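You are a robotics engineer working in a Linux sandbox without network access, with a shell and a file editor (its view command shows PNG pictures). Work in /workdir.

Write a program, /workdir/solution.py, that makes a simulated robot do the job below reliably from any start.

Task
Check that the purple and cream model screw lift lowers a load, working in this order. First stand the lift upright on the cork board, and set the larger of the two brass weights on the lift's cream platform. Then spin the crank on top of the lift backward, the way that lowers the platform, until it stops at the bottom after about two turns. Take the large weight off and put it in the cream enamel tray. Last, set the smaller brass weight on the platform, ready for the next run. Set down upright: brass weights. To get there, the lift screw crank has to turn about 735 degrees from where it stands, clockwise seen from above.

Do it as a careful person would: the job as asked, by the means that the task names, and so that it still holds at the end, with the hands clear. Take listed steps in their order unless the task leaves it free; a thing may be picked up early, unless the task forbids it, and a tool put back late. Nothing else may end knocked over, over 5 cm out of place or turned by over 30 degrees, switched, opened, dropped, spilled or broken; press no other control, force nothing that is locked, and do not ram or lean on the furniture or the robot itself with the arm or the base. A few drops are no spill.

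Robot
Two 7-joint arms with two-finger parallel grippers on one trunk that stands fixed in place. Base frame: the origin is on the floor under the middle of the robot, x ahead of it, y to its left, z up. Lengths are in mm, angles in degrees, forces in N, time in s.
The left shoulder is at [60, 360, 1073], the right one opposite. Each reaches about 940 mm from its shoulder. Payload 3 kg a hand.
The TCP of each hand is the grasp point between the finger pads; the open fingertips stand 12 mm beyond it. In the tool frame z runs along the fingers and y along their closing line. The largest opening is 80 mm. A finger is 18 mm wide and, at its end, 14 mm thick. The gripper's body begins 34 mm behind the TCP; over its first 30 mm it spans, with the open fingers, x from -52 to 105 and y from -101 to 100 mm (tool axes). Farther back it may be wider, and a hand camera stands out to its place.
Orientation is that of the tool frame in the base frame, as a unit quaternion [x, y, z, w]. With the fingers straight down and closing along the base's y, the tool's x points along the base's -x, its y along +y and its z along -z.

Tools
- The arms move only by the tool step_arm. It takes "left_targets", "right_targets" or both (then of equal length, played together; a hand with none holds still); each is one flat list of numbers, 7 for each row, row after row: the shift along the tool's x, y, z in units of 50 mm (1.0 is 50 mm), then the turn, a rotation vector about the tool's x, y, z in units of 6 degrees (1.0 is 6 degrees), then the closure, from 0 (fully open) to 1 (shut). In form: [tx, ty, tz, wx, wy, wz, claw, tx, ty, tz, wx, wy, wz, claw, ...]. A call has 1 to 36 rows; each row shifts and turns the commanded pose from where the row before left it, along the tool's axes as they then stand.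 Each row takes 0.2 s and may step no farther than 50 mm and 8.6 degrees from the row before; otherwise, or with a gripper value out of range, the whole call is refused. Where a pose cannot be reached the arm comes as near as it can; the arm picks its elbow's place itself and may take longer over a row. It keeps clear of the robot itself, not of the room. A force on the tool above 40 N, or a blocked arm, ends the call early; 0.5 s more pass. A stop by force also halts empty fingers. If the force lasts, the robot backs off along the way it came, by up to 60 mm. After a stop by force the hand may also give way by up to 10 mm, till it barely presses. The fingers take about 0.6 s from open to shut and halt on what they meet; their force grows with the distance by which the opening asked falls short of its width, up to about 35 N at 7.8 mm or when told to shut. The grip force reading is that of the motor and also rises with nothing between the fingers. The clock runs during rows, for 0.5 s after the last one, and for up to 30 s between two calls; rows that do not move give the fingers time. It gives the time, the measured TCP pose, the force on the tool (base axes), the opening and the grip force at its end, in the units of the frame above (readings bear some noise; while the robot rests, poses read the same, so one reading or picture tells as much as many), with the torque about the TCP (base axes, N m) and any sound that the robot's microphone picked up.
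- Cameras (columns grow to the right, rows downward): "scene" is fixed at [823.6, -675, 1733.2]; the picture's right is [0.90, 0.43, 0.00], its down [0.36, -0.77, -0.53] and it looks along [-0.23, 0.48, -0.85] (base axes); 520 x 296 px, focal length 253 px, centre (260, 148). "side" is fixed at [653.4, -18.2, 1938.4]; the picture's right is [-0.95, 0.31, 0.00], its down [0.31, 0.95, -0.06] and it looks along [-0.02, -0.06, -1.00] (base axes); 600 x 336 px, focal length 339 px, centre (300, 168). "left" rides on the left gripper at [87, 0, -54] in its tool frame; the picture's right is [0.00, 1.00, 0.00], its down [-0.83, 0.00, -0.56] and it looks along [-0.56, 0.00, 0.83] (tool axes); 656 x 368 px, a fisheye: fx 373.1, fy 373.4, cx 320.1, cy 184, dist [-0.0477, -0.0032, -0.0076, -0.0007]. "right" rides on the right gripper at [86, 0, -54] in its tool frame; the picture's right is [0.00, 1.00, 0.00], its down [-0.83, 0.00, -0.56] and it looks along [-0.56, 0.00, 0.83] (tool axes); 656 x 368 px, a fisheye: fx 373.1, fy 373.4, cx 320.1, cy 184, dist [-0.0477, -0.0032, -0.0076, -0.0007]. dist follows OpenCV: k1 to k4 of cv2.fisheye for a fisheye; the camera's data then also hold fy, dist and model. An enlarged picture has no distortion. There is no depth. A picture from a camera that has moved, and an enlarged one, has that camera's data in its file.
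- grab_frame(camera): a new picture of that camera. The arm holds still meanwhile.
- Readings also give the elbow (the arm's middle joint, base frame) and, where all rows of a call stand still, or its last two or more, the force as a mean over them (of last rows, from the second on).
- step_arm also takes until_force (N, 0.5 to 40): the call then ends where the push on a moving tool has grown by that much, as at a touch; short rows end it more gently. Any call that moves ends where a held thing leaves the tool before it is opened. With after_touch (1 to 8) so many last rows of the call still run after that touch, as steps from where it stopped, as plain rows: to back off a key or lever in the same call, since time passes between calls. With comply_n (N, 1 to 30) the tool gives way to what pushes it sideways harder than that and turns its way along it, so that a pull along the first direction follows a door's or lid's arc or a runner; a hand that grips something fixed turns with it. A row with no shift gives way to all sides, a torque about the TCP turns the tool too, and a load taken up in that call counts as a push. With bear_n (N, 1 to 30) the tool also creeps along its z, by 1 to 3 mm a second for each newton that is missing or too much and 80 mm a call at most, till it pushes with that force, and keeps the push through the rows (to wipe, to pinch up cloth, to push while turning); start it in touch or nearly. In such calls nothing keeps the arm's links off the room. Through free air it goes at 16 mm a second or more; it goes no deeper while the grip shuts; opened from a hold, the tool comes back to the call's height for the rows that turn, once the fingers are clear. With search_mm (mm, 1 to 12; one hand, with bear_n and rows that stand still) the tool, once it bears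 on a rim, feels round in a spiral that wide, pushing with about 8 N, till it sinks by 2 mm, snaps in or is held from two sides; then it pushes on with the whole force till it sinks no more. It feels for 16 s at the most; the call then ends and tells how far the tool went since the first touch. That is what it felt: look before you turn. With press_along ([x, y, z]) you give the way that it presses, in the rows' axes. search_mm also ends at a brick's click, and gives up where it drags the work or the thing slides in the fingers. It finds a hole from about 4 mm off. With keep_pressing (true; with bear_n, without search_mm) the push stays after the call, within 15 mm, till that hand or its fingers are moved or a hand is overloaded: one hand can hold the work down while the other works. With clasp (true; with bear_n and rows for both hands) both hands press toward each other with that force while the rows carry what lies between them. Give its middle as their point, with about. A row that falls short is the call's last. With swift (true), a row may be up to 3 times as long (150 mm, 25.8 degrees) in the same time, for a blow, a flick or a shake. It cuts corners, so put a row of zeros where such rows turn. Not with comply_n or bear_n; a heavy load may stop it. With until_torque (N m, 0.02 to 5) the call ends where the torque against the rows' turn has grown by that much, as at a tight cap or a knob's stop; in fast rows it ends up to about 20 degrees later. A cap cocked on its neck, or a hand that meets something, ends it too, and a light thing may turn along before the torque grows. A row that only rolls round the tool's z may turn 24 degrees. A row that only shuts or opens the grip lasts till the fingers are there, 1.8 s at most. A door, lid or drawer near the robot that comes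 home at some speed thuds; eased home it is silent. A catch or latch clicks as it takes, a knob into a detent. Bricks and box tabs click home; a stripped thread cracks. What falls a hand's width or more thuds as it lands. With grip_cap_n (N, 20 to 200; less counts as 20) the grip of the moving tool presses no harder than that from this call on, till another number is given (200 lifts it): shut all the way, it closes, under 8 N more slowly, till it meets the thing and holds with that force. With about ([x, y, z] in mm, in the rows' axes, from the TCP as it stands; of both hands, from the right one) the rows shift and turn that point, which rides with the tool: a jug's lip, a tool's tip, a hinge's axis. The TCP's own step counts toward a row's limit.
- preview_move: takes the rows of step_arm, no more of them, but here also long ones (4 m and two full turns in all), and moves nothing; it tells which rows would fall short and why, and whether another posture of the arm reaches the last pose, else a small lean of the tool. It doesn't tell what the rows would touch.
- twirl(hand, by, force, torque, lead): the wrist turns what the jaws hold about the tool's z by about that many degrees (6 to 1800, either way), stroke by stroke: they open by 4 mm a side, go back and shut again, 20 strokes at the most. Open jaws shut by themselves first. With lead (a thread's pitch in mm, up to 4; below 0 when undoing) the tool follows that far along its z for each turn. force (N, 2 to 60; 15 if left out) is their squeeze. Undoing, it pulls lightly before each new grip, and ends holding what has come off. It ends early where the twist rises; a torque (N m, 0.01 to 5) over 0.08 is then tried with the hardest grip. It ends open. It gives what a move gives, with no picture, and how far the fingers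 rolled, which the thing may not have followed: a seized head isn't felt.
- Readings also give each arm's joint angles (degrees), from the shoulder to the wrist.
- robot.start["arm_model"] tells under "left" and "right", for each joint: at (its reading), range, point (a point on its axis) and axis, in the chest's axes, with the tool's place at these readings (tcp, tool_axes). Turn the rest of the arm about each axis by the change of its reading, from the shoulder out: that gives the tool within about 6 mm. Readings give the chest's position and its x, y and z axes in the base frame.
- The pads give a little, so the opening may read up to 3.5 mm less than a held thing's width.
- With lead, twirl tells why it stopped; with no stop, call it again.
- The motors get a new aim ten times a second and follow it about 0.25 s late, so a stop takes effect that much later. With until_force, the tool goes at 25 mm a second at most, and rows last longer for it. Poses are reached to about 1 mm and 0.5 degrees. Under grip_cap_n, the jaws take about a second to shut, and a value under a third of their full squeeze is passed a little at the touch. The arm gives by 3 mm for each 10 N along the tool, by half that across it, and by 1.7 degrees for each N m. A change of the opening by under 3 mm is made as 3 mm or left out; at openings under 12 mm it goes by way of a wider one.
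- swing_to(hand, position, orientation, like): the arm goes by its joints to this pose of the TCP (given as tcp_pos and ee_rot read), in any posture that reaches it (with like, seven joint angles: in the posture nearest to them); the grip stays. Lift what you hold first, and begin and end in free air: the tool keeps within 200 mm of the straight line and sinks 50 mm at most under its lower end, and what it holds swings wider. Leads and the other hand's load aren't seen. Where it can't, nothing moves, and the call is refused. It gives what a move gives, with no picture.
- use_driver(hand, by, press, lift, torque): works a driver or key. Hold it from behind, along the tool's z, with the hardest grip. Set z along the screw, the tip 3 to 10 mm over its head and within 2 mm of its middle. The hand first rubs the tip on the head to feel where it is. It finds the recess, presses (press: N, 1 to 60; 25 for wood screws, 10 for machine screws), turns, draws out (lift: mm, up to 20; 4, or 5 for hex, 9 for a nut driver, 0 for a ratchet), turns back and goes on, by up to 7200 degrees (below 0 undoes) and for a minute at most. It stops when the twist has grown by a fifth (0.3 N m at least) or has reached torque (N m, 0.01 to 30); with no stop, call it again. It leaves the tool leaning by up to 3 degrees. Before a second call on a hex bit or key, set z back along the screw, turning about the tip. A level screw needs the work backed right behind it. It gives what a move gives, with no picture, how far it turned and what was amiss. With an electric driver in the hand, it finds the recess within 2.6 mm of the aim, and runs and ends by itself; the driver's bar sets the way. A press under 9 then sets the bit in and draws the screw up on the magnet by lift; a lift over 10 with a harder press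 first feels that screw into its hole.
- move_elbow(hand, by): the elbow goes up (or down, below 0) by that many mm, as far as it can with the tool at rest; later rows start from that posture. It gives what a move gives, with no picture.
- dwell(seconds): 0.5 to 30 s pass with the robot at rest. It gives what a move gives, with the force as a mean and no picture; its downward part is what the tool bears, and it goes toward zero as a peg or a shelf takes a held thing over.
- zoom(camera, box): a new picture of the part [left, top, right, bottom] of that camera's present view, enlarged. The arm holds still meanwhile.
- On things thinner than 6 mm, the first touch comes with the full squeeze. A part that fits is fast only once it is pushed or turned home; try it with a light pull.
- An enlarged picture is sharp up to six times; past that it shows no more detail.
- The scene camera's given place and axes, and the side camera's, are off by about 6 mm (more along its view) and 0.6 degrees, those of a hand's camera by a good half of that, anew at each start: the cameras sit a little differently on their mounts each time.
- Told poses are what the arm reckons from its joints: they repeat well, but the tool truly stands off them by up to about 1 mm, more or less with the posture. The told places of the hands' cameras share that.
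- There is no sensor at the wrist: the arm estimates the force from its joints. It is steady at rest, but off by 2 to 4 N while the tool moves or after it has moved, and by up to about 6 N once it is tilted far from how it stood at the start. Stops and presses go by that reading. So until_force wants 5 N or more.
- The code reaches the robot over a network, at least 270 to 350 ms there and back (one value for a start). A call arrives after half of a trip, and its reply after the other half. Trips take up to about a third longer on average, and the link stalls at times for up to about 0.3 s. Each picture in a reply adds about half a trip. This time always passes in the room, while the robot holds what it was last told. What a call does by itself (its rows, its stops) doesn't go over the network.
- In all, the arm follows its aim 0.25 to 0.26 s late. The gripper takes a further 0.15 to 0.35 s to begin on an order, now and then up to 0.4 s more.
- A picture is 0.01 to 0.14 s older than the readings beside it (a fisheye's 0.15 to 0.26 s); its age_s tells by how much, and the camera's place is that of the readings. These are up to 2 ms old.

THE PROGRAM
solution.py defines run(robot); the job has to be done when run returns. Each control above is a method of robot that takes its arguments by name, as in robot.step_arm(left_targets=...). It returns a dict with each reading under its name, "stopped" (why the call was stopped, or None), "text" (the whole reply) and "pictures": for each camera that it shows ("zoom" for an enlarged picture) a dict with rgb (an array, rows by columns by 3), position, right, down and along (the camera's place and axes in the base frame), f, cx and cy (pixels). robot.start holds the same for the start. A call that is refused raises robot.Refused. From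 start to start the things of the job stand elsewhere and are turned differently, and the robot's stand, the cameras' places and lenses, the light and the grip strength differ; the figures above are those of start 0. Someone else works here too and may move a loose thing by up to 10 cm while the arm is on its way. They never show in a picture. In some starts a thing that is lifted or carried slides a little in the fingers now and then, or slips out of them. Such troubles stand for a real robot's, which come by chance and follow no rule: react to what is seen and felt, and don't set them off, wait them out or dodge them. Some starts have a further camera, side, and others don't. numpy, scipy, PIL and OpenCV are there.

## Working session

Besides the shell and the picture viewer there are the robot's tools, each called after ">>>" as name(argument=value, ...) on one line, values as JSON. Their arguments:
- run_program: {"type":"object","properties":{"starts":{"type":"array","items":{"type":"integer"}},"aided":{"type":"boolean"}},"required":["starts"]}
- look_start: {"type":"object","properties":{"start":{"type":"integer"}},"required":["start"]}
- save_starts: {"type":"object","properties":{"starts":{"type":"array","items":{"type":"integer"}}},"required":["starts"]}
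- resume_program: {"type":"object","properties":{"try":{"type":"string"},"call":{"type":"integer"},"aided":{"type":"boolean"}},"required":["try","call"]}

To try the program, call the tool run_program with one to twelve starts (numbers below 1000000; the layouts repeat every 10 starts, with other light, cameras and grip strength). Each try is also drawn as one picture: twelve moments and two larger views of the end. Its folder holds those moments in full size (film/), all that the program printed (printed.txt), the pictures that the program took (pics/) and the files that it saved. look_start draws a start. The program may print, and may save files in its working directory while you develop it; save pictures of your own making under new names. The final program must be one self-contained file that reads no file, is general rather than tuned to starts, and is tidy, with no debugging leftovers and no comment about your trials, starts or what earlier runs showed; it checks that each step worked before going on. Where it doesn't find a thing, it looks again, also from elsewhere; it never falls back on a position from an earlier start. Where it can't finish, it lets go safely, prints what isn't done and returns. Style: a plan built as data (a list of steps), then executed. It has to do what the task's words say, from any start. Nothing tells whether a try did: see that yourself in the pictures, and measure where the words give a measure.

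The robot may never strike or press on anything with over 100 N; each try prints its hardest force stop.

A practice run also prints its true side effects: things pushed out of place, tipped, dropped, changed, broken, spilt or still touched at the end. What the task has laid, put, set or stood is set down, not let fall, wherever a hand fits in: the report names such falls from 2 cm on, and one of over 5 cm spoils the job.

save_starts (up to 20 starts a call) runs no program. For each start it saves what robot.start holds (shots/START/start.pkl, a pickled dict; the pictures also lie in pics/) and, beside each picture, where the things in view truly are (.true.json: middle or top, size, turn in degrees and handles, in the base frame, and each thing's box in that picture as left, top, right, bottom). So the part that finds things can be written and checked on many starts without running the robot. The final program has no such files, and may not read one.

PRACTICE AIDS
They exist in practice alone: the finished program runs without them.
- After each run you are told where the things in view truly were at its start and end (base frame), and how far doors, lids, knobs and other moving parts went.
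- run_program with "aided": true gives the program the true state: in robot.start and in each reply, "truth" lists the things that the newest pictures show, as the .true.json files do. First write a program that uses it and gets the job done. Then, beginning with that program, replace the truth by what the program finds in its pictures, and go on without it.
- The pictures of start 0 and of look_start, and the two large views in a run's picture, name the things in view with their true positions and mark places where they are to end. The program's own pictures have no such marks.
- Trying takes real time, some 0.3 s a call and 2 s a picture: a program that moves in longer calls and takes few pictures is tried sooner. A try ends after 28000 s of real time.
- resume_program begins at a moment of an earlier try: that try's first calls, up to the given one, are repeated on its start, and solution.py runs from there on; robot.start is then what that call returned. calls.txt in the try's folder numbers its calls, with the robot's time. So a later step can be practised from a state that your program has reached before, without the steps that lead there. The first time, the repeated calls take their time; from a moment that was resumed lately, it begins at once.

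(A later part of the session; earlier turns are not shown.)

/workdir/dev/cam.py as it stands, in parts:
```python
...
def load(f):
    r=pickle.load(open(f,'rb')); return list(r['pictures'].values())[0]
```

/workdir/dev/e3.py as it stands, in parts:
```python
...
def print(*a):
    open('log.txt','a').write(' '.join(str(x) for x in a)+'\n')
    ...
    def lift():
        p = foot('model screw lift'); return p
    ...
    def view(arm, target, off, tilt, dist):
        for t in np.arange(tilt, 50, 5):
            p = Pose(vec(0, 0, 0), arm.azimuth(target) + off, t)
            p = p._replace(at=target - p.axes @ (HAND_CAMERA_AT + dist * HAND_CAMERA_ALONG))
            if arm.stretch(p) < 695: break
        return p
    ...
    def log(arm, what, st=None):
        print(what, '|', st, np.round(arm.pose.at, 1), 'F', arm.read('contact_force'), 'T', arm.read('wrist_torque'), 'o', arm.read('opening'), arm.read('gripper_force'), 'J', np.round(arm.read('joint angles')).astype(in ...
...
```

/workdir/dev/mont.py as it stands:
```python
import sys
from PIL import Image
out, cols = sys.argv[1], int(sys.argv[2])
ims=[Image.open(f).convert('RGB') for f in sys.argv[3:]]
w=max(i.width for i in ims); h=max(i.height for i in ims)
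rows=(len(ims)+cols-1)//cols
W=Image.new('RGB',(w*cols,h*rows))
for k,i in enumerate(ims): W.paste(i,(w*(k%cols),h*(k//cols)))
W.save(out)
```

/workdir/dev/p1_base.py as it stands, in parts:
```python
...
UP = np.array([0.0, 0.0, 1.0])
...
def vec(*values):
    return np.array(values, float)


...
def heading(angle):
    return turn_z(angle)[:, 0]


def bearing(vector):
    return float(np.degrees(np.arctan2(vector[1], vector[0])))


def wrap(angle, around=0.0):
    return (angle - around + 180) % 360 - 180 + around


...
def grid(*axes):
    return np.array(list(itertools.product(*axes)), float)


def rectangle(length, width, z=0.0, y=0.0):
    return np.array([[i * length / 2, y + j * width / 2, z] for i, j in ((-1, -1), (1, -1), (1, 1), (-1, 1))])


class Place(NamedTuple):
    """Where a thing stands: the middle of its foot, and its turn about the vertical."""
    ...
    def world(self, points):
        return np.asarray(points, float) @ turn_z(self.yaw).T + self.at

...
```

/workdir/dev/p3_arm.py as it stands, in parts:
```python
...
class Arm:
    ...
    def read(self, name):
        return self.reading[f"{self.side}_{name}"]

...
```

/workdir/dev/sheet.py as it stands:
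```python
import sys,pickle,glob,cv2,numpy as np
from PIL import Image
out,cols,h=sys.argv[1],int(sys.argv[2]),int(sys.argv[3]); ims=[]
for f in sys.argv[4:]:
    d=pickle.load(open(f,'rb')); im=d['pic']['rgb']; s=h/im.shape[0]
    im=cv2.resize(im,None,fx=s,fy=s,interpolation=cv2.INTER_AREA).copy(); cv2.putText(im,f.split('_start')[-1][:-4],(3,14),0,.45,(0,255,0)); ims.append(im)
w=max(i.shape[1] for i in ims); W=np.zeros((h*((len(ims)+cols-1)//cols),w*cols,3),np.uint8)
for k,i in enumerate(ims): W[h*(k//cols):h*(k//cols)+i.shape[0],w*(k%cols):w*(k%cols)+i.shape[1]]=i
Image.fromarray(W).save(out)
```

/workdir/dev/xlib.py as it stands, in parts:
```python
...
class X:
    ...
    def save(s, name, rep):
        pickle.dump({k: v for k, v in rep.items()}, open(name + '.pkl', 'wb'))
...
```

```bash
cd /workdir; for s in 5 7 8 9 10; do echo == $s; grep -v '^stroke\|^down' runs/005_start$s/log.txt | sed 's/the force on the tool changed by as much as was asked; the commanded pose now lies on the row.s line, as far along as the tool got/TOUCH/; s/ F \[.*\] o / o /; s/Pose(at=array//g' | tail -8 | cut -c1-230; done; grep -h crank runs/005_start[1346]/log.txt | tr '\n' ';'
```

```text
== 5
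plan 3 ([726.25434561, 174.61939676, 891.        ]), yaw=-145.0, tilt=15) ([791.13165328,  10.06260818, 899.        ]), yaw=-50, tilt=15) 640.9106462115836 676.4471043675943
== 7
grip large brass weight | None [ 777.4 -243.7  780. ] o 31.5 23.9 J [13 49 -4 99 10 11 -7] t 68.8
up | None [ 776.8 -243.9  800.3] o 31.5 24.2 J [ 13  46  -4 100   9  12  -7] t 70.2
   MOVED large brass weight [777.0, -244.0, 780.0] -> [776.0, -244.0, 800.0] -36.0 0 at 25
carry | None [705.9 -58.1 839.6] o 31.5 23.6 J [ 18  40   8 105   3  14 -18] t 76.0
   MOVED large brass weight [776.0, -244.0, 800.0] -> [705.0, -59.0, 840.0] -8.0 0 at 26
touch | None [705.6 -58.5 825.6] o 31.4 23.8 J [ 18  42   8 104   3  13 -18] t 79.8
SETBACK the right hand did not arrive: out of reach
   MOVED large brass weight [705.0, -59.0, 840.0] -> [705.0, -59.0, 826.0] -8.0 0 at 27
== 8
   MOVED model screw lift [669.0, 314.0, 831.0] -> [783.0, -112.0, 882.0] -50.0 0 at 13
touch | stopped in row 6 (left hand): TOUCH [788.8 -64.9 899. ] o 25.2 33.4 J [ 22  57  11  65   1  36 -24] t 43.4
   MOVED model screw lift [783.0, -113.0, 882.0] -> [782.0, -113.0, 839.0] -50.0 0 at 15
grip large brass weight | None [ 710.  -418.4  780.5] o 0.0 25.9 J [ -1  40  -2 116  15   1 -12] t 74.6
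up | None [ 709.6 -417.8  800. ] o 0.0 25.5 J [  0  38  -3 118  15   3 -12] t 75.9
   MOVED large brass weight [710.0, -418.0, 780.0] -> [687.0, -507.0, 780.0] 98.0 0 at 25
carry | None [ 772.1 -121.6  840.8] o 0.0 25.6 J [  9  46  10  94   5  21 -29] t 82.0
SETBACK lost
== 9
   MOVED large brass weight [608.0, -285.0, 780.0] -> [608.0, -285.0, 784.0] -20.0 0 at 25
carry | None [820.5 -52.6 839.8] o 31.0 26.2 J [ 17  58   7  70   3  31 -23] t 81.6
   MOVED model screw lift [832.0, -45.0, 839.0] -> [867.0, -15.0, 839.0] -51.0 0 at 26
   MOVED large brass weight [608.0, -285.0, 784.0] -> [821.0, -53.0, 824.0] 13.0 1 at 26
touch | None [821.8 -52.4 821.8] o 31.0 25.8 J [ 17  60   7  68   3  31 -23] t 85.6
   MOVED large brass weight [821.0, -53.0, 824.0] -> [795.0, -74.0, 784.0] -52.0 90 at 27
   crank 735.0 [868.0, -14.0, 839.0] -51.0
SETBACK the right hand did not arrive: out of reach
== 10
   MOVED model screw lift [710.0, 232.0, 831.0] -> [657.0, -121.0, 881.0] -60.0 1 at 13
touch | stopped in row 7 (left hand): TOUCH [673.6 -73.4 898.6] o 25.3 41.4 J [ 22  49  20  72 -17  61 -17] t 40.5
   MOVED model screw lift [657.0, -121.0, 881.0] -> [658.0, -120.0, 839.0] -60.0 0 at 15
grip large brass weight | None [ 619.  -361.2  779.5] o 0.0 30.2 J [  0  32   3 135  16 -10 -14] t 72.4
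up | None [ 618.8 -361.   799.4] o 0.0 31.1 J [  0  29   2 136  16  -7 -14] t 73.8
   MOVED large brass weight [619.0, -361.0, 780.0] -> [693.0, -414.0, 780.0] 61.0 0 at 25
carry | None [ 645.9 -127.6  840.9] o 0.0 30.7 J [ 19  30   4 124  11   5 -20] t 79.5
SETBACK lost
   crank 734.8 [781.0, -77.0, 839.0] -40.0;   crank 381.4 [781.0, -74.0, 839.0] -40.0;   crank 22.4 [783.0, -66.0, 839.0] -43.0;   crank 0.0 [782.0, -65.0, 839.0] -43.0;   crank 0.0 [782.0, -65.0, 839.0] -43.0;   crank 734.5 [675.0, -26.0, 839.0] -30.0;   crank 400.4 [664.0, -15.0, 839.0] -51.0;   crank 42.2 [664.0, -10.0, 839.0] -52.0;   crank 0.0 [663.0, -7.0, 839.0] -57.0;   crank -0.0 [663.0, -7.0, 839.0] -57.0;   crank 734.2 [794.0, 3.0, 839.0] -50.0;   crank 388.5 [792.0, 0.0, 839.0] -50.0;   crank 40.0 [791.0, 3.0, 839.0] -53.0;   crank 0.0 [789.0, 4.0, 839.0] -56.0;   crank 0.0 [789.0, 4.0, 839.0] -56.0;   crank 734.8 [745.0, -12.0, 839.0] -51.0;   crank 388.6 [744.0, -11.0, 839.0] -53.0;   crank 45.4 [743.0, -8.0, 839.0] -59.0;   crank 0.0 [742.0, -7.0, 839.0] -62.0;   crank 0.0 [742.0, -7.0, 839.0] -62.0;
```

```bash
cd /workdir; grep 'stroke' runs/005_start3/log.txt | cut -c1-170; grep 'stroke' runs/005_start1/log.txt | cut -c1-170; cat runs/005_start7/calls.txt | tail -9 | tr '\n' ';'; grep -h MOVED runs/005_start9/log.txt | head; grep -h '^grip\|^up' runs/005_start9/log.txt | cut -c1-170;  cd runs; python3 ../dev/sheet.py ../tmp/a.png 3 260 005_start9/s02[4567]* 005_start8/s02[45]* 005_start10/s02[45]* 005_start5/s01[12]*; ls 005_start9/*.pkl | tail -9 | xargs -n1 basename | tr '\n' ' '
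```

```text
stroke | None [703.3 -27.1 939.8] F [0.0, 1.3, -0.6] T [0.16, -0.34, -0.06] o 11.5 44.1 J [ 64  37 -38 109   8  10  30] t 106.9
stroke | None [726.4   2.1 940.8] F [-0.9, 1.7, 2.8] T [-0.13, 0.01, -0.03] o 11.2 43.8 J [ 61  41 -36 100   7  15  32] t 153.3
stroke | None [705.6 -23.2 941.1] F [-0.3, 1.0, 1.1] T [0.05, 0.15, -0.18] o 11.2 44.0 J [ 75  45 -49 106  36  15  10] t 169.9
stroke | None [726.1   7.4 941.3] F [0.3, 1.0, 1.6] T [0.15, 0.13, -0.05] o 11.2 43.4 J [ 71  48 -46  98  28  18  19] t 216.8
stroke | None [711.9 -15.3 939.5] F [-1.6, -0.8, 0.6] T [0.37, 0.21, 0.26] o 11.5 44.0 J [ 73  46 -47 103  48  16  -7] t 233.0
stroke | None [810.  -81.8 941.1] F [4.7, 0.2, 6.9] T [0.05, 0.32, -0.08] o 11.4 23.4 J [ 47  47 -32  88   7  20  31] t 106.0
stroke | None [837.6 -57.7 940.4] F [2.9, -1.6, 5.3] T [0.19, 0.21, -0.04] o 11.7 24.1 J [ 44  53 -29  76   6  25  33] t 152.8
stroke | None [812.5 -78.9 940.5] F [3.7, -0.6, 5.1] T [0.16, 0.26, 0.12] o 11.4 23.7 J [ 54  51 -40  86  22  22  22] t 169.7
stroke | None [838.9 -51.2 940.6] F [-1.9, 0.6, 3.5] T [0.05, 0.19, 0.08] o 11.4 24.2 J [ 49  57 -37  74  18  28  27] t 215.6
stroke | None [832.5 -62.4 940.5] F [3.8, -1.2, 3.5] T [-0.11, 0.45, 0.06] o 11.7 23.8 J [ 45  51 -30  80  32  21  -5] t 232.3
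52 77.5 s step_arm;53 79.8 s step_arm;54 82.5 s step_arm;55 84.5 s step_arm;56 86.1 s step_arm;57 87.6 s step_arm;58 88.0 s grab_frame;59 90.8 s step_arm;60 91.2 s grab_frame;   MOVED model screw lift [644.0, 172.0, 831.0] -> [831.0, -44.0, 882.0] -50.0 0 at 13
   MOVED model screw lift [831.0, -44.0, 882.0] -> [832.0, -45.0, 839.0] -50.0 0 at 15
   MOVED large brass weight [608.0, -285.0, 780.0] -> [608.0, -285.0, 784.0] -20.0 0 at 25
   MOVED model screw lift [832.0, -45.0, 839.0] -> [867.0, -15.0, 839.0] -51.0 0 at 26
   MOVED large brass weight [608.0, -285.0, 784.0] -> [821.0, -53.0, 824.0] 13.0 1 at 26
   MOVED large brass weight [821.0, -53.0, 824.0] -> [795.0, -74.0, 784.0] -52.0 90 at 27
grip lift | None [598.2 189.5 890.9] F [1.5, 1.0, 0.8] T [-0.35, 0.62, 0.04] o 25.5 26.2 J [ 20  15  -2 131 -73  26 113] t 30.4
grip large brass weight | None [ 607.7 -285.5  779.8] F [-1.3, 1.2, 0.7] T [-0.11, -0.29, 0.02] o 31.6 26.4 J [  8  32   3 136  12 -11 -10] t 73.3
up | None [ 607.9 -285.   799.9] F [-0.7, 1.8, -4.6] T [-0.16, -0.3, -0.21] o 31.0 26.0 J [  8  28   2 138  12  -8 -10] t 75.3
s023_weightfar.pkl s024_weightfarz.pkl s025_weightnear.pkl s026_held.pkl s027_held.pkl s028_placed.pkl s029_loaded.pkl s030_loadedz.pkl s031_survey.pkl 
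```

View /workdir/tmp/a.png

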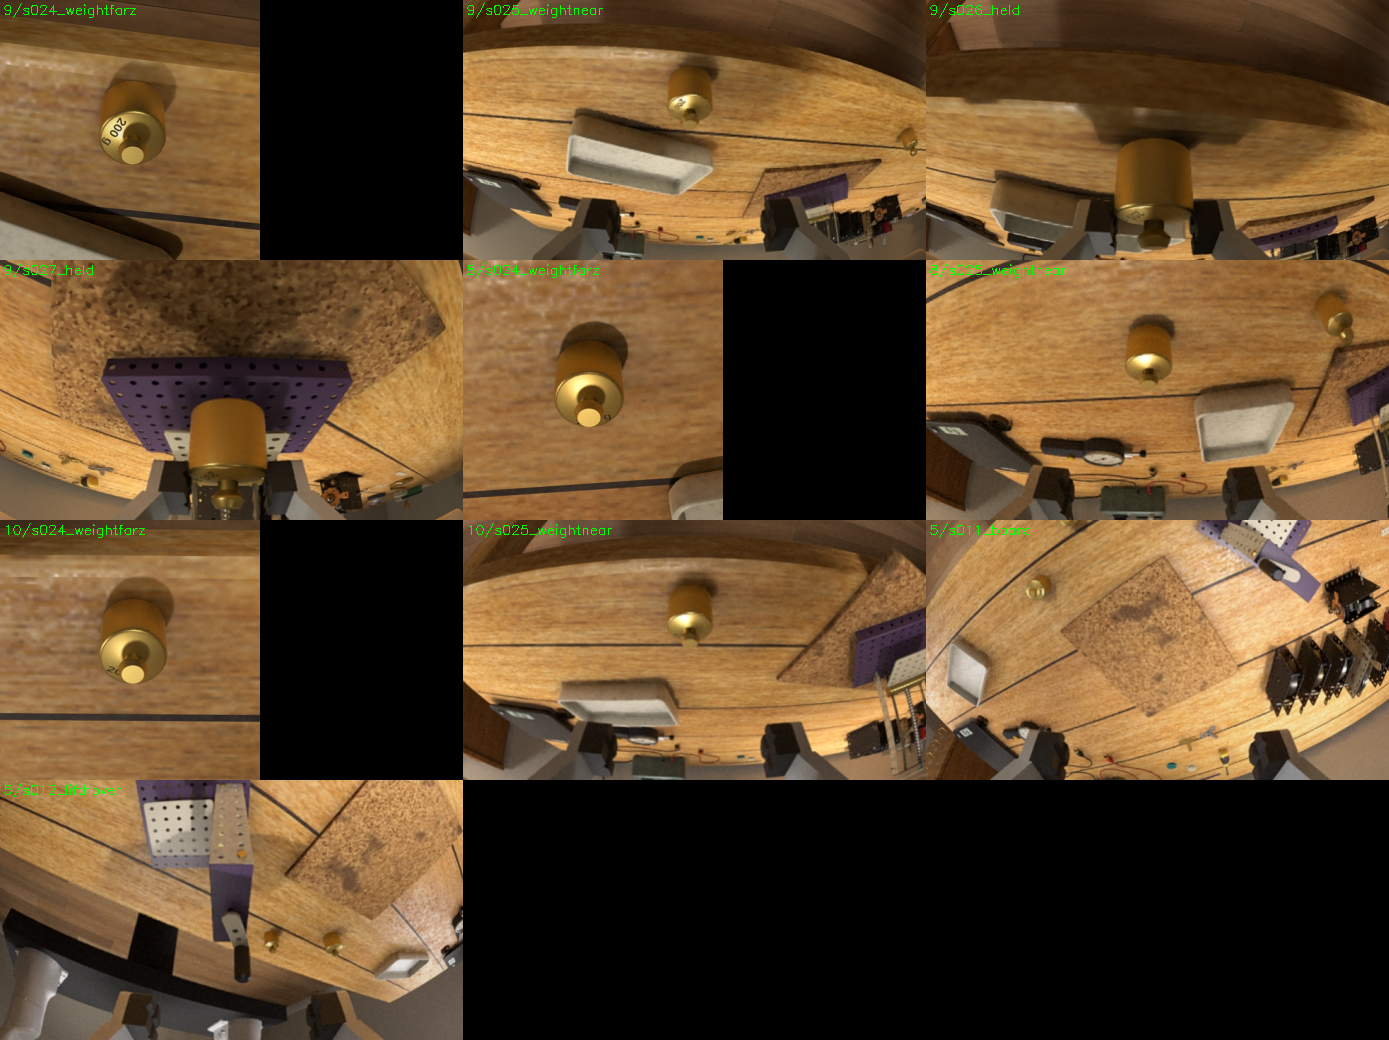

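```bash
cd /workdir
cat > dev/t3.py <<'EOF'
import pickle,cv2,numpy as np,glob
from PIL import Image
out=[]
for f in ['runs/005_start1/s001_survey.pkl','runs/005_start6/s001_survey.pkl','runs/005_start9/s001_survey.pkl','runs/005_start10/s001_survey.pkl']:
    im=pickle.load(open(f,'rb'))['pic']['rgb']
    l=np.log(cv2.GaussianBlur(im.astype(np.float32),(0,0),1.0)+8)
    g=2*l[...,1]-l[...,0]-l[...,2]
    lum=np.log(cv2.GaussianBlur(im.astype(np.float32)[...,1],(0,0),.7)+8)
    gx,gy=cv2.Sobel(lum,cv2.CV_32F,1,0)/8,cv2.Sobel(lum,cv2.CV_32F,0,1)/8
    t=cv2.medianBlur(np.clip(np.abs(gx)*6000,0,255).astype(np.uint8),15)
    out.append(np.hstack([im,np.repeat(np.clip(128+g*200,0,255).astype(np.uint8)[...,None],3,2),np.repeat(t[...,None],3,2)]))
Image.fromarray(np.vstack(out)).resize((1640,1227)).save('tmp/a.png')
EOF
python3 dev/t3.py
```

```text
(no output)
```

View /workdir/tmp/a.png

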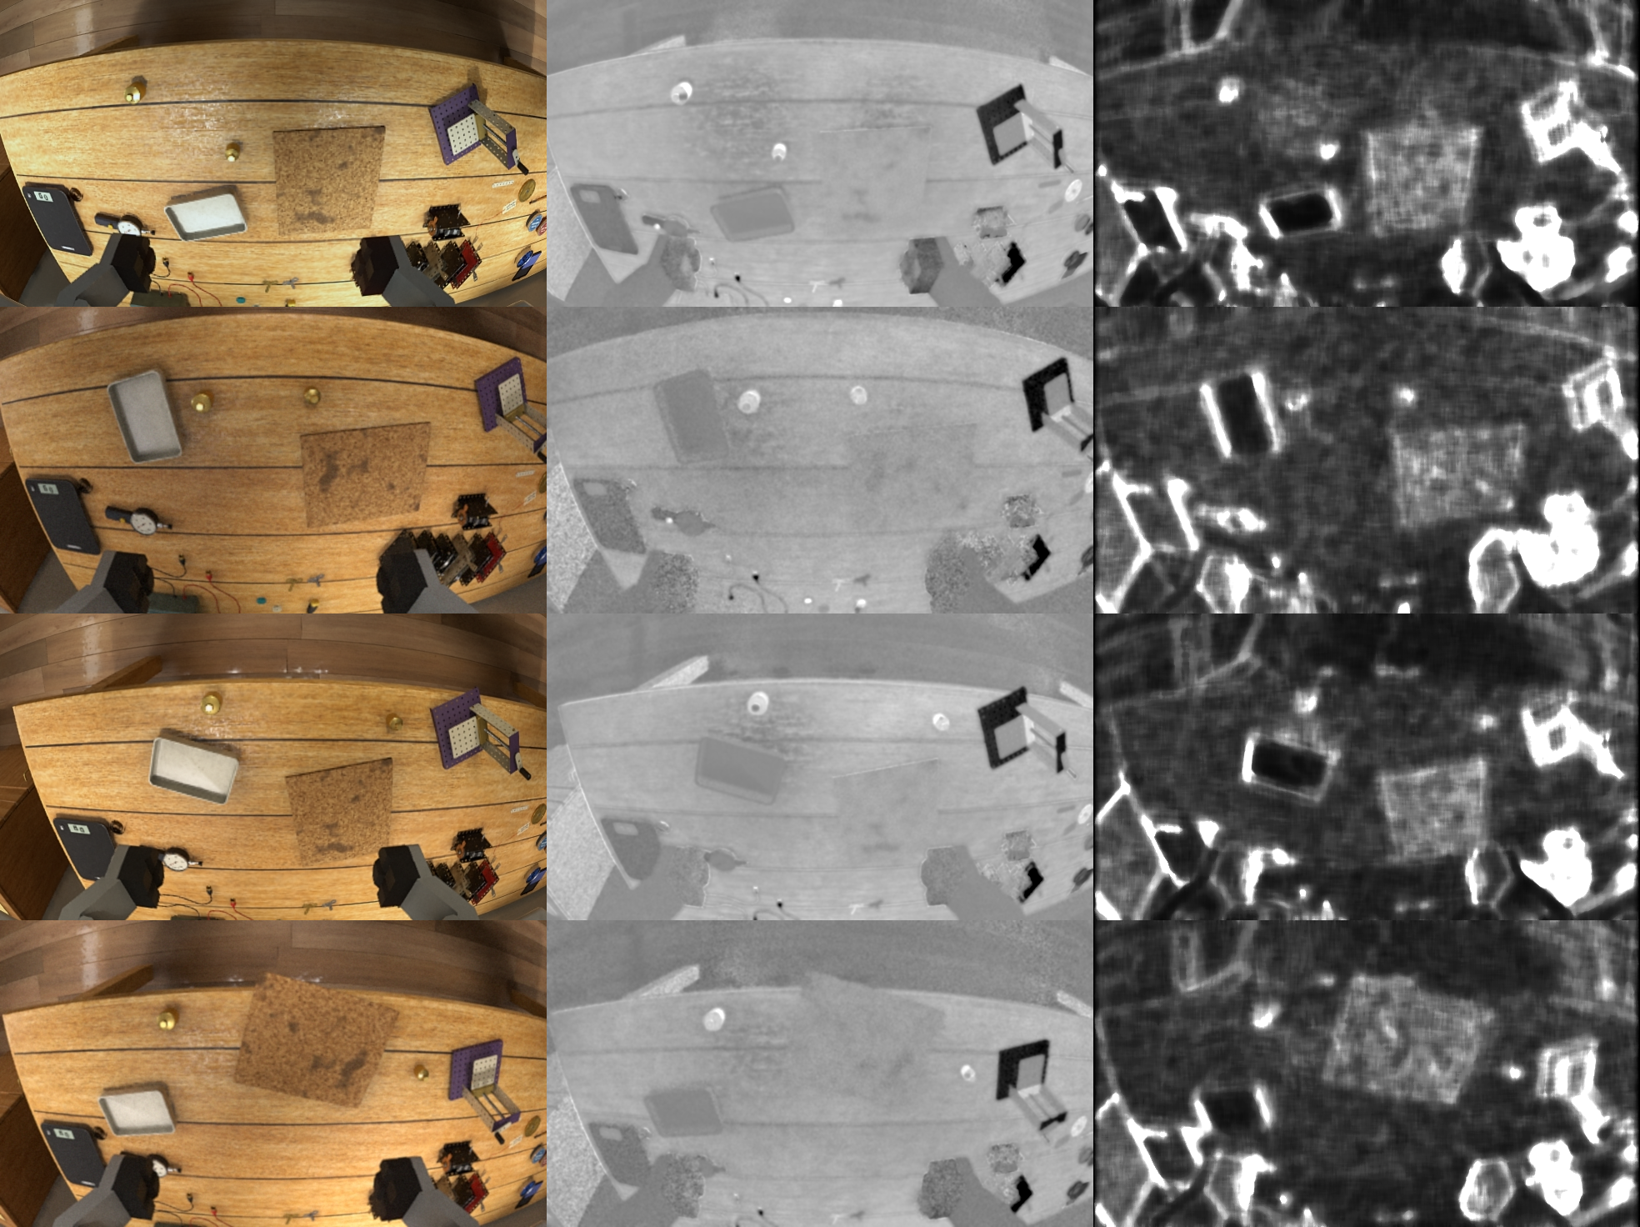

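```bash
cd /workdir; cat > dev/p2_sight.py <<'EOF'


# ---------------------------------------------------------------- the things
# Each is given in its own frame. The lift's x runs along its bridge, its y from platform to mast.

HOLE_PITCH = 12.7
BASE_SIZE, BASE_TOP = (140.0, 114.0), 13.0
MAST_Y, MAST_TOP, MAST_HALF_WIDTH, MAST_DEPTH = 37.0, 141.0, 39.0, 25.4
DECK_Y, DECK_SIZE, DECK_LOWEST = -11.3, 63.5, 21.7
SCREW_LEAD = 8.0
CRANK_Z, CRANK_RADIUS, CRANK_WIDTH = 151.0, 34.0, 12.7   # at the bottom stop it points along x
KNOB_TOP, KNOB_WIDTH = 177.0, 12.0
BOARD_SIZE, BOARD_TOP = (240.0, 200.0), 8.0
TRAY_SIZE, TRAY_FLOOR, TRAY_RIM = (150.0, 100.0), 3.0, 25.0


def prism(outline, low, high):
    return np.vstack([outline + low * UP, outline + high * UP])


def cylinder(width, low, high):
    return prism(np.array([heading(angle) * width / 2 for angle in range(0, 360, 15)]), low, high)


class Weight(NamedTuple):
    name: str
    width: float
    shoulder: float
    height: float

    def shape(self, lying=False):
        parts = [cylinder(self.width, 0, self.shoulder), cylinder(6, self.shoulder, self.height),
                 cylinder(12, self.height - 7, self.height)]
        if lying:
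            parts = [part[:, [2, 0, 1]] + vec(-self.shoulder, 0, self.width) / 2 for part in parts]
        return [(part, 1) for part in parts]


LARGE = Weight("large weight", 32.0, 28.0, 41.0)
SMALL = Weight("small weight", 25.0, 23.0, 36.0)

# A shape is a list of convex parts, back to front: 1 shows the colour sought, -1 doesn't, 0 may.
LIFT_SHAPE = [
    (prism(rectangle(*BASE_SIZE), 0, BASE_TOP), 1),
    (prism(rectangle(DECK_SIZE, DECK_SIZE, y=DECK_Y), DECK_LOWEST, 40), 0),
    (prism(rectangle(DECK_SIZE - 24, DECK_SIZE - 24, y=DECK_Y), 30, 31), -1),
    (prism(rectangle(2 * MAST_HALF_WIDTH, MAST_DEPTH, y=MAST_Y), BASE_TOP, MAST_TOP), 0),
    (rectangle(2 * MAST_HALF_WIDTH, MAST_DEPTH, MAST_TOP, MAST_Y), 1),
]
BOARD_SHAPE = [(prism(rectangle(*BOARD_SIZE), 0, BOARD_TOP), 1)]
TRAY_SHAPE = [(np.vstack([rectangle(TRAY_SIZE[0] - 8, TRAY_SIZE[1] - 8), rectangle(*TRAY_SIZE, TRAY_RIM)]), 1)]
BASE_HOLES = grid(np.arange(-5, 6) * HOLE_PITCH, np.arange(-4, 5) * HOLE_PITCH, [BASE_TOP])
DECK_HOLES = grid(np.arange(-2, 3) * HOLE_PITCH, np.arange(-2, 3) * HOLE_PITCH + DECK_Y, [0])


# ---------------------------------------------------------------- pictures

def blur(image, sigma):
    return cv2.GaussianBlur(image, (0, 0), sigma)


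def sample(image, pixels):
    """The image's values at pixels [..., (column, row)]; zero outside."""
    flat = pixels.reshape(-1, pixels.shape[-2], 2).astype(np.float32)
    values = cv2.remap(image, flat, None, cv2.INTER_LINEAR, borderValue=0)
    return values.reshape(pixels.shape[:-1] + image.shape[2:])


def ramp(value, low, high):
    """-0.5 at low or beyond, 0.5 at high or beyond."""
    return np.clip((value - low) / (high - low), 0, 1) - 0.5


class View:
    """A hand camera's picture. The mount is the camera's error in tool axes: shift, then turn."""

    def __init__(self, picture, tool_axes, mount):
        self.picture, self.tool_axes, self.mount = picture, tool_axes, mount
        self.image = np.asarray(picture["rgb"], np.float32)
        told = np.array([picture["right"], picture["down"], picture["along"]], float).T
        self.told_axes = Rotation.from_matrix(told).as_matrix()
        self.focal = vec(picture["f"], picture.get("fy", picture["f"]))
        self.centre = vec(picture["cx"], picture["cy"])
        self.seen = picture.get("seen", np.ones(self.image.shape[:2], np.float32))
        self.wood = picture["wood"] if "wood" in picture else self.wood_colour()

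    def wood_colour(self):
        logs = np.log(self.image[::3, ::3].reshape(-1, 3) + 8)
        warmth = logs[:, 0] - logs[:, 2]
        wooden = (warmth > 0.55) & (warmth < 1.5) & (logs[:, 0] > np.percentile(logs[:, 0], 35))
        return np.median(logs[wooden] if wooden.sum() > 100 else logs, axis=0)

    def camera(self, mount=None):
        mount = self.mount if mount is None else mount
        turn = Rotation.from_rotvec(self.tool_axes @ mount[3:], degrees=True).as_matrix()
        return self.picture["position"] + self.tool_axes @ mount[:3], turn @ self.told_axes

    def project(self, points, mount=None):
        position, axes = self.camera(mount)
        local = (points - position) @ axes
        aside = np.linalg.norm(local[..., :2], axis=-1, keepdims=True) + 1e-9
        angle = np.minimum(np.arctan2(aside, local[..., 2:]), 1.4)
        if self.picture.get("model") == "fisheye":
            radius = angle * np.polyval([*self.picture["dist"][::-1], 1], angle ** 2)
        else:
            radius = np.tan(angle)
        return self.centre + self.focal * radius * local[..., :2] / aside

    def on_level(self, pixel, z):
        """The point at height z that a pixel of an undistorted view shows."""
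        position, axes = self.camera()
        ray = axes @ np.append((pixel - self.centre) / self.focal, 1)
        return position + ray * (z - position[2]) / ray[2]

    def facing(self, point, radius, scale):
        """An undistorted view centred on the point: radius mm to each side, at scale mm a pixel."""
        position, axes = self.camera()
        distance = np.linalg.norm(point - position)
        toward = (point - position) @ axes / distance
        turn = Rotation.align_vectors([toward], [UP])[0].as_matrix()
        half, focal = int(radius / scale), distance / scale
        columns, rows = np.meshgrid(*[np.arange(-half, half + 1) / focal] * 2)
        rays = np.stack([columns, rows, np.ones_like(rows)], axis=-1) @ (axes @ turn).T
        pixels = self.project(position + rays)
        source = blur(self.image, max(0.3, 0.45 * self.focal[0] / focal))
        right, down, along = (self.told_axes @ turn).T
        picture = dict(rgb=sample(source, pixels), seen=sample(self.seen, pixels), wood=self.wood, f=focal,
                       cx=half, cy=half, position=self.picture["position"], right=right, down=down, along=along)
        return View(picture, self.tool_axes, self.mount)

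    # Colour maps: 0.5 where the material shows, -0.5 where it doesn't, 0 where nothing is seen.

    def tones(self, sigma=0.8):
        """Brightness, warmth and greenness of each pixel, over those of the bench's wood."""
        red, green, blue = cv2.split((np.log(blur(self.image, sigma) + 8) - self.wood).astype(np.float32))
        return green, red - blue, 2 * green - red - blue

    def purple(self):
        _, warmth, greenness = self.tones()
        return np.minimum(ramp(greenness, -0.3, -0.5), ramp(warmth, -0.3, -0.5)) * self.seen

    def brass(self):
        brightness, _, greenness = self.tones()
        glare = self.image[..., 1] > 235
        brass = np.minimum(ramp(greenness, 0.05, 0.2), ramp(brightness, -1.8, -1.4))
        return np.where(glare, np.maximum(brass, 0), brass) * self.seen

    def cream(self):
        brightness, warmth, greenness = self.tones()
        pale = np.minimum(ramp(warmth, -0.25, -0.5), ramp(greenness, -0.55, -0.35))
        return np.minimum(pale, ramp(brightness, -1.2, -0.8)) * self.seen

    def black(self):
        return ramp(self.tones()[0], -0.9, -1.4) * self.seen

    def cork(self):
        """Cork is darker than the wood, and speckled in all directions where wood has a grain."""
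        brightness, warmth, greenness = self.tones(0.7)
        dx, dy = (np.clip(slope, -0.06, 0.06) for slope in np.gradient(brightness))
        xx, yy, xy = (blur(product, 4) for product in (dx * dx, dy * dy, dx * dy))
        speckle = np.log(np.maximum((xx + yy) / 2 - np.hypot((xx - yy) / 2, xy), 1e-9))
        brown = (warmth > -0.3) & (np.abs(greenness) < 0.3) & (brightness > -1.2) & (self.seen > 0.9)
        plain = np.percentile(speckle[brown], 30) if brown.any() else 0
        cork = 0.65 * ramp(speckle - plain, 0.3, 1.5) + 0.35 * ramp(brightness, 0.05, -0.45)
        return (np.where(brown, cork, -0.1) * self.seen).astype(np.float32)


# ---------------------------------------------------------------- finding things

class Sighting(NamedTuple):
    score: float
    place: Place


def stencil(view, shape, place, rim):
    """Weights that give the mean over the shape less the mean over a rim of so many pixels round it."""
    mask = np.zeros(view.seen.shape, np.uint8)
    for part, value in shape:
        hull = cv2.convexHull(np.round(view.project(place.world(part)) * 8).astype(np.int32))
        cv2.fillConvexPoly(mask, hull, value + 2, shift=3)
    inside = mask == 3
    near = cv2.dilate(inside.astype(np.uint8), cv2.getStructuringElement(cv2.MORPH_ELLIPSE, (2 * rim + 1,) * 2))
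    outside = (near > 0) & (mask == 0) | (mask == 1)
    return (inside / max(inside.sum(), 1) - outside / max(outside.sum(), 1)).astype(np.float32)


def match(view, colour, shape, near, yaws, play, scale, rim):
    """The best fit of a shape to a colour map, within play mm of near and at one of the yaws."""
    points = np.vstack([part for part, _ in shape])
    middle = points[:, 2].mean() * UP
    radius = np.linalg.norm(points - middle, axis=1).max() * 1.25 + rim
    close = view.facing(near + middle, radius + play, scale)
    colours, edge = colour(close), max(1, int(play / scale))
    best = Sighting(-np.inf, None)
    for yaw in yaws:
        weights = stencil(close, shape, Place(near, yaw), round(rim / scale))[edge:-edge, edge:-edge]
        _, score, _, corner = cv2.minMaxLoc(cv2.matchTemplate(colours, weights, cv2.TM_CCORR))
        if score > best.score:
            found = close.on_level(close.centre + corner - edge, near[2] + middle[2])
            best = Sighting(score, Place(found - middle, yaw))
    return best


def locate(view, colour, shape, near, period, play, scale, rim):
    """A coarse match over all turns up to the shape's period (0 for a round one), then a fine one."""
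    rough = match(view, colour, shape, near, np.arange(0, period or 1, 10), play, 2 * scale, rim).place
    for span, step in ((8, 2), (1.5, 0.5)):
        yaws = rough.yaw + np.arange(-span, span + step, step) if period else [0]
        score, rough = match(view, colour, shape, rough.at, yaws, 10 * scale, scale, rim)
    return Sighting(score, rough._replace(yaw=wrap(rough.yaw)))


def likely_spots(view, colour, z, size, count):
    """Places on the level z where a patch of that size shows the most of a colour, best first."""
    cell = 4
    xs, ys = np.arange(380, 1020, cell), np.arange(-680, 560, cell)
    points = np.stack(np.broadcast_arrays(xs[:, None], ys[None], z), axis=-1).astype(float)
    shown = sample(colour(view) + view.seen / 2, view.project(points))
    shown = cv2.blur(shown, (int(size / cell),) * 2) - cv2.blur(shown, (int(2 * size / cell),) * 2) / 2
    spots = []
    for _ in range(count):
        _, amount, _, (column, row) = cv2.minMaxLoc(shown)
        if amount > 0.1:
            spots.append(points[row, column])
            cv2.circle(shown, (column, row), int(size / cell) + 2, 0, -1)
    return spots


def best_of(sightings):
    return max(sightings, key=lambda sighting: sighting.score, default=Sighting(0, None))


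def sight_lift(view, near, play=60):
    return locate(view, View.purple, LIFT_SHAPE, near, 360, play, 1.2, 10)


def sight_board(view, near, play=60):
    return locate(view, View.cork, BOARD_SHAPE, near, 180, play, 1.5, 18)


def sight_tray(view, near, play=40):
    return locate(view, View.cream, TRAY_SHAPE, near, 180, play, 1.2, 10)


def sight_weight(view, weight, near, play=20, lying=False):
    return locate(view, View.brass, weight.shape(lying), near, 360 * lying, play, 0.35, 3)


def hole_strength(image, scale):
    """High at the middle of each dark dot the size of a hole."""
    return blur(image, 2.6 / scale) - blur(image, 1.2 / scale)


def base_holes(view, place):
    """The holes of the lift's base that the view shows: an undistorted view, the holes, their pixels."""
    scale = 0.5
    close = view.facing(place.at + BASE_TOP * UP, 105, scale)
    red, green, blue = cv2.split(close.image)
    purple = blur(close.purple(), 3 / scale) > 0
    strength = hole_strength(blue - 0.7 * green, scale) / (blur(blue, 4 / scale) + 8)
    peaks = (strength == cv2.dilate(strength, np.ones((13, 13)))) & (strength > 0.035) & purple
    rows, columns = np.nonzero(peaks[1:-1, 1:-1])
    rows, columns = rows + 1, columns + 1
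    if len(rows) == 0:
        return close, BASE_HOLES[:0], np.zeros((0, 2))
    dots = np.stack([columns, rows], axis=1).astype(float)
    for axis, (down, right) in enumerate(((0, 1), (1, 0))):
        before, at, after = (strength[rows + k * down, columns + k * right] for k in (-1, 0, 1))
        dots[:, axis] += (before - after) / np.minimum(2 * (before - 2 * at + after), -1e-9)
    expected = close.project(place.world(BASE_HOLES))
    for tolerance in (5.0, 2.5, 1.2):
        distances = np.linalg.norm(expected[:, None] - dots[None], axis=2)
        paired = distances.min(axis=1) < tolerance / scale
        pixels = dots[distances.argmin(axis=1)][paired]
        if paired.sum() >= 8:
            warp, _ = cv2.findHomography(BASE_HOLES[paired, :2], pixels, cv2.LMEDS)
            if warp is not None:
                expected = cv2.perspectiveTransform(BASE_HOLES[None, :, :2], warp)[0]
    return close, BASE_HOLES[paired], pixels


def fit_lift(sets, guess, calibrate):
    """The lift's place from sets of base holes, with the camera's mount if asked, and the misfit in pixels."""
    mount = sets[0][0].mount
    mount_spread = vec(4, 4, 4, 0.4, 0.4, 0.4)

    def misfits(x):
        place, trial = Place(x[:3], x[3]), x[4:] if calibrate else mount
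        errors = [(view.project(place.world(holes), trial) - pixels).ravel() for view, holes, pixels in sets]
        return np.concatenate(errors + [3 * trial / mount_spread])

    start = [*guess.at, guess.yaw] + (list(mount) if calibrate else [])
    fit = least_squares(misfits, start, loss="soft_l1", f_scale=3)
    return Place(fit.x[:3], wrap(fit.x[3])), fit.x[4:] if calibrate else mount, np.sqrt(np.mean(fit.fun[:-6] ** 2))


def deck_height(view, lift):
    """The platform's height over the lift's foot, from its holes and its cream face."""
    scale = 0.5
    close = view.facing(lift.world([0, DECK_Y, 35]), 75, scale)
    strength = np.minimum(hole_strength(close.tones()[0], scale), 0.25)
    cream = close.cream()
    heights = np.arange(DECK_LOWEST - 4, DECK_LOWEST + 40, 0.25)
    holes = sample(strength, close.project(lift.world(DECK_HOLES + heights[:, None, None] * UP))).mean(axis=1)
    face = [(cream * stencil(close, [(rectangle(DECK_SIZE, DECK_SIZE, z, DECK_Y), 1)], lift, 8)).sum()
            for z in heights[::4]]
    return float(heights[np.argmax(8 * holes + np.interp(heights, heights[::4], face))])


def crank_angle(view, lift):
    """The crank's angle from the lift's x, from 0 to 360, by its cream arm and black knob."""
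    pivot = lift.world([0, MAST_Y, 0])
    close = view.facing(pivot + (CRANK_Z + 10) * UP, 65, 0.5)
    cream, black = close.cream(), close.black()
    arm = rectangle(CRANK_RADIUS, CRANK_WIDTH, CRANK_Z) + [CRANK_RADIUS / 2, 0, 0]
    knob = cylinder(KNOB_WIDTH, CRANK_Z, KNOB_TOP) + [CRANK_RADIUS, 0, 0]

    def score(angle):
        place = Place(pivot, lift.yaw + angle)
        return ((cream * stencil(close, [(arm, 1), (knob, 0)], place, 5)).sum()
                + 0.7 * (black * stencil(close, [(knob, 1)], place, 5)).sum())

    rough = max(range(0, 360, 5), key=score)
    angle = max(rough + np.arange(-5, 5.5, 0.5), key=score)
    return angle % 360, score(angle)


def sight_held_weight(view, weight, foot):
    """Where a held weight's foot is, given where it would be had it not slid."""
    close = view.facing(foot, 55, 0.5)
    brass, ahead = close.brass(), heading(bearing(foot - view.camera()[0]))
    shifts = [forward * ahead - drop * UP for forward in (-6, -3, 0, 3, 6) for drop in np.arange(-6, 30, 1.0)]
    return best_of(Sighting((brass * stencil(close, weight.shape(), Place(foot + shift), 6)).sum(), Place(foot + shift))
                   for shift in shifts)
EOF
cat > dev/load.py <<'EOF'
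import pickle,glob,time,sys,os
src=''.join(open(f'/workdir/dev/{n}.py').read() for n in ('p1_base','p2_sight'))
exec(compile(src,'sol','exec'))
np.set_printoptions(precision=1,suppress=True,linewidth=200)
def ld(f,mount=None):
    d=pickle.load(open(f,'rb')); d['view']=View(d['pic'],d['axes'],np.zeros(6) if mount is None else mount); return d
def tp(d,name):
    T=d['truth']
    if name in T: t=T[name]; return Place(vec(*t['centre'][:2],t['foot_top_z'][0]),t['yaw'])
    t=T[name+'.top']; return Place(vec(*t['top'][:2],760),t['yaw']+1.2)
EOF
cat > dev/t4.py <<'EOF'
exec(open('/workdir/dev/load.py').read())
mounts={}
for run in sorted(glob.glob('runs/00[45]_start*')):
    for side in ('left','right'):
        ds=[d for d in map(ld,sorted(glob.glob(run+'/*_liftz.pkl'))) if d['side']==side]
        if not ds: continue
        t=tp(ds[-1],'model screw lift'); t0=time.time(); sets=[]; sc=[]
        for d in ds:
            s=sight_lift(d['view'],t.at+[12,-15,0]); sets.append(base_holes(d['view'],s.place)); sc.append(round(s.score,2))
        p,m,e=fit_lift(sets,s.place,True); mounts[run,side]=m
        out=[]
        for d in ds:
            d['view'].mount=m; a,q=crank_angle(d['view'],p); out.append(f"{deck_height(d['view'],p):.1f}/{a:.1f}({q:.2f})")
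        print(run[-7:],side[0],sc,[len(x[1]) for x in sets],'err',p.at-t.at,round(wrap(p.yaw-t.yaw),1),'m',m,'e%.2f'%e,*out,'%.1fs'%(time.time()-t0))
pickle.dump(mounts,open('tmp/mounts.pkl','wb'))
EOF
python3 dev/t4.py
```

```text
_start2 l [0.86, 0.83, 0.83] [58, 49, 44] err [ 0.6 -0.5  0.5] -0.5 m [-0.6 -2.2  7.4 -0.  -0.   0.4] e0.39 38.0/9.0(0.80) 39.7/13.0(0.95) 38.2/13.5(0.81) 1.2s
_start2 r [0.85, 0.76, 0.75] [56, 57, 35] err [ 1.9 -7.8 32.4] -0.5 m [  0.4  -2.7 -36.2   0.1  -0.4   0.4] e2.04 37.5/3.0(0.63) 38.0/18.0(0.84) 39.2/179.0(0.55) 1.0s
_start1 l [0.68, 0.49, 0.69] [41, 30, 37] err [ 0.6  0.2 -0.4] 0.3 m [-0.7 -0.8 -1.8 -0.1 -0.1  0.1] e0.28 38.5/16.5(0.83) 39.0/15.5(0.65) 38.2/14.0(1.13) 1.0s
_start1 r [0.84, 0.58, 0.84] [53, 35, 44] err [ 1.  -0.2 -1.3] 0.2 m [ 6.   4.5 -5.2 -0.1 -0.  -0. ] e0.22 38.2/9.0(0.76) 39.2/11.5(0.87) 38.7/13.0(0.86) 1.0s
start10 l [0.73, 0.6, 0.82] [57, 39, 48] err [-0.1  0.  -0.3] -0.0 m [ 3.  -0.5 -6.6 -0.1 -0.3  0. ] e0.35 38.2/7.0(0.93) 39.0/13.5(1.02) 38.2/13.5(1.00) 0.9s
start10 r [0.88, 0.84, 0.81] [55, 53, 47] err [-0.3 -0.1 -1.6] -0.4 m [0.2 0.6 0.2 0.2 0.  0.1] e0.26 38.2/7.5(0.88) 40.7/12.0(0.86) 38.5/9.5(0.58) 0.9s
_start3 l [0.8, 0.49, 0.81] [40, 25, 45] err [ 0.1  0.3 -0.4] 0.5 m [ 1.4 -2.4 -1.3  0.1  0.   0.2] e0.33 38.5/17.5(1.04) 39.0/14.5(0.47) 38.2/13.5(1.02) 1.0s
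_start3 r [0.93, 0.68, 0.81] [54, 36, 47] err [ 0.  -0.2 -1.1] -0.4 m [-3.1  0.9  0.3 -0.  -0.  -0.1] e0.26 38.7/7.0(0.83) 38.5/11.5(0.96) 38.5/13.0(0.89) 0.9s
_start4 l [0.9, 0.53, 0.82] [54, 37, 42] err [ 0.4 -1.2  0.3] -0.2 m [ 3.2  0.3 -1.2 -0.1  0.  -0.1] e0.30 37.7/8.0(0.74) 39.0/14.0(0.56) 38.0/15.0(1.09) 0.9s
_start4 r [0.92, 0.71, 0.86] [59, 44, 47] err [ 0.9 -1.7 -0. ] 0.2 m [ 3.  -0.4 -0.2  0.1 -0.1  0. ] e0.32 38.7/7.5(0.92) 38.7/10.0(0.79) 38.2/12.5(0.83) 0.9s
_start5 l [0.78, 0.7, 0.92] [36, 30, 54] err [ 2.3  7.3 12.6] 1.4 m [ 7.2 -5.5 -8.9 -0.2 -0.2 -1.8] e1.45 38.5/7.0(0.34) 38.5/13.5(0.93) 37.7/6.0(0.62) 0.9s
_start6 l [0.92, 0.79, 0.84] [56, 46, 43] err [ 1.   0.2 -0.2] -0.2 m [ 3.2 -0.9  1.8  0.2  0.1  0.1] e0.33 38.5/7.0(0.80) 38.7/11.0(0.90) 38.2/12.5(0.95) 0.9s
_start6 r [0.92, 0.72, 0.9] [58, 50, 49] err [ 1.1 -1.  -1.3] 0.2 m [-2.   0.6  6.  -0.1  0.1  0.2] e0.44 38.0/4.0(0.78) 38.7/11.0(0.87) 38.2/13.0(0.78) 1.0s
_start7 l [0.83, 0.64, 0.83] [52, 41, 47] err [ 0.9  0.5 -0.2] -0.2 m [ 5.7  1.9 -4.4 -0.2  0.1 -0.2] e0.33 38.2/6.5(0.81) 39.7/12.0(0.97) 38.2/15.5(0.97) 1.0s
_start7 r [0.92, 0.65, 0.86] [58, 39, 47] err [ 0.4  0.4 -2.1] 0.1 m [-0.5 -1.   2.2  0.1 -0.   0.1] e0.24 38.7/9.0(1.01) 38.7/12.5(0.96) 38.5/12.5(0.79) 1.0s
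_start8 l [0.8, 0.64, 0.76] [55, 40, 44] err [-0.2 -0.5 -0. ] -0.1 m [-1.2  1.1 -3.7 -0.1 -0.4  0. ] e0.26 38.2/8.5(1.11) 38.7/13.0(0.94) 38.7/14.0(0.97) 1.0s
_start8 r [0.92, 0.59, 0.86] [59, 34, 44] err [ 0.   0.8 -1.2] -0.1 m [-2.4  2.1  3.9 -0.2 -0.1 -0. ] e0.34 38.2/5.0(0.71) 38.5/12.0(0.90) 38.5/13.0(0.85) 1.0s
_start9 l [0.78, 0.76, 0.76] [44, 38, 44] err [-0.1  1.5  0.3] -0.4 m [-1.2 -1.2  2.8  0.  -0.1  0.3] e0.34 38.2/13.5(0.77) 36.0/16.5(0.79) 38.2/17.0(1.05) 1.0s
_start9 r [0.87, 0.71, 0.79] [59, 42, 46] err [-0.2  0.7 -0.4] -0.0 m [ 0.8 -0.6 -2.7 -0.  -0.2  0. ] e0.22 38.2/4.0(0.74) 38.7/11.0(0.81) 38.5/13.5(0.90) 1.1s
```

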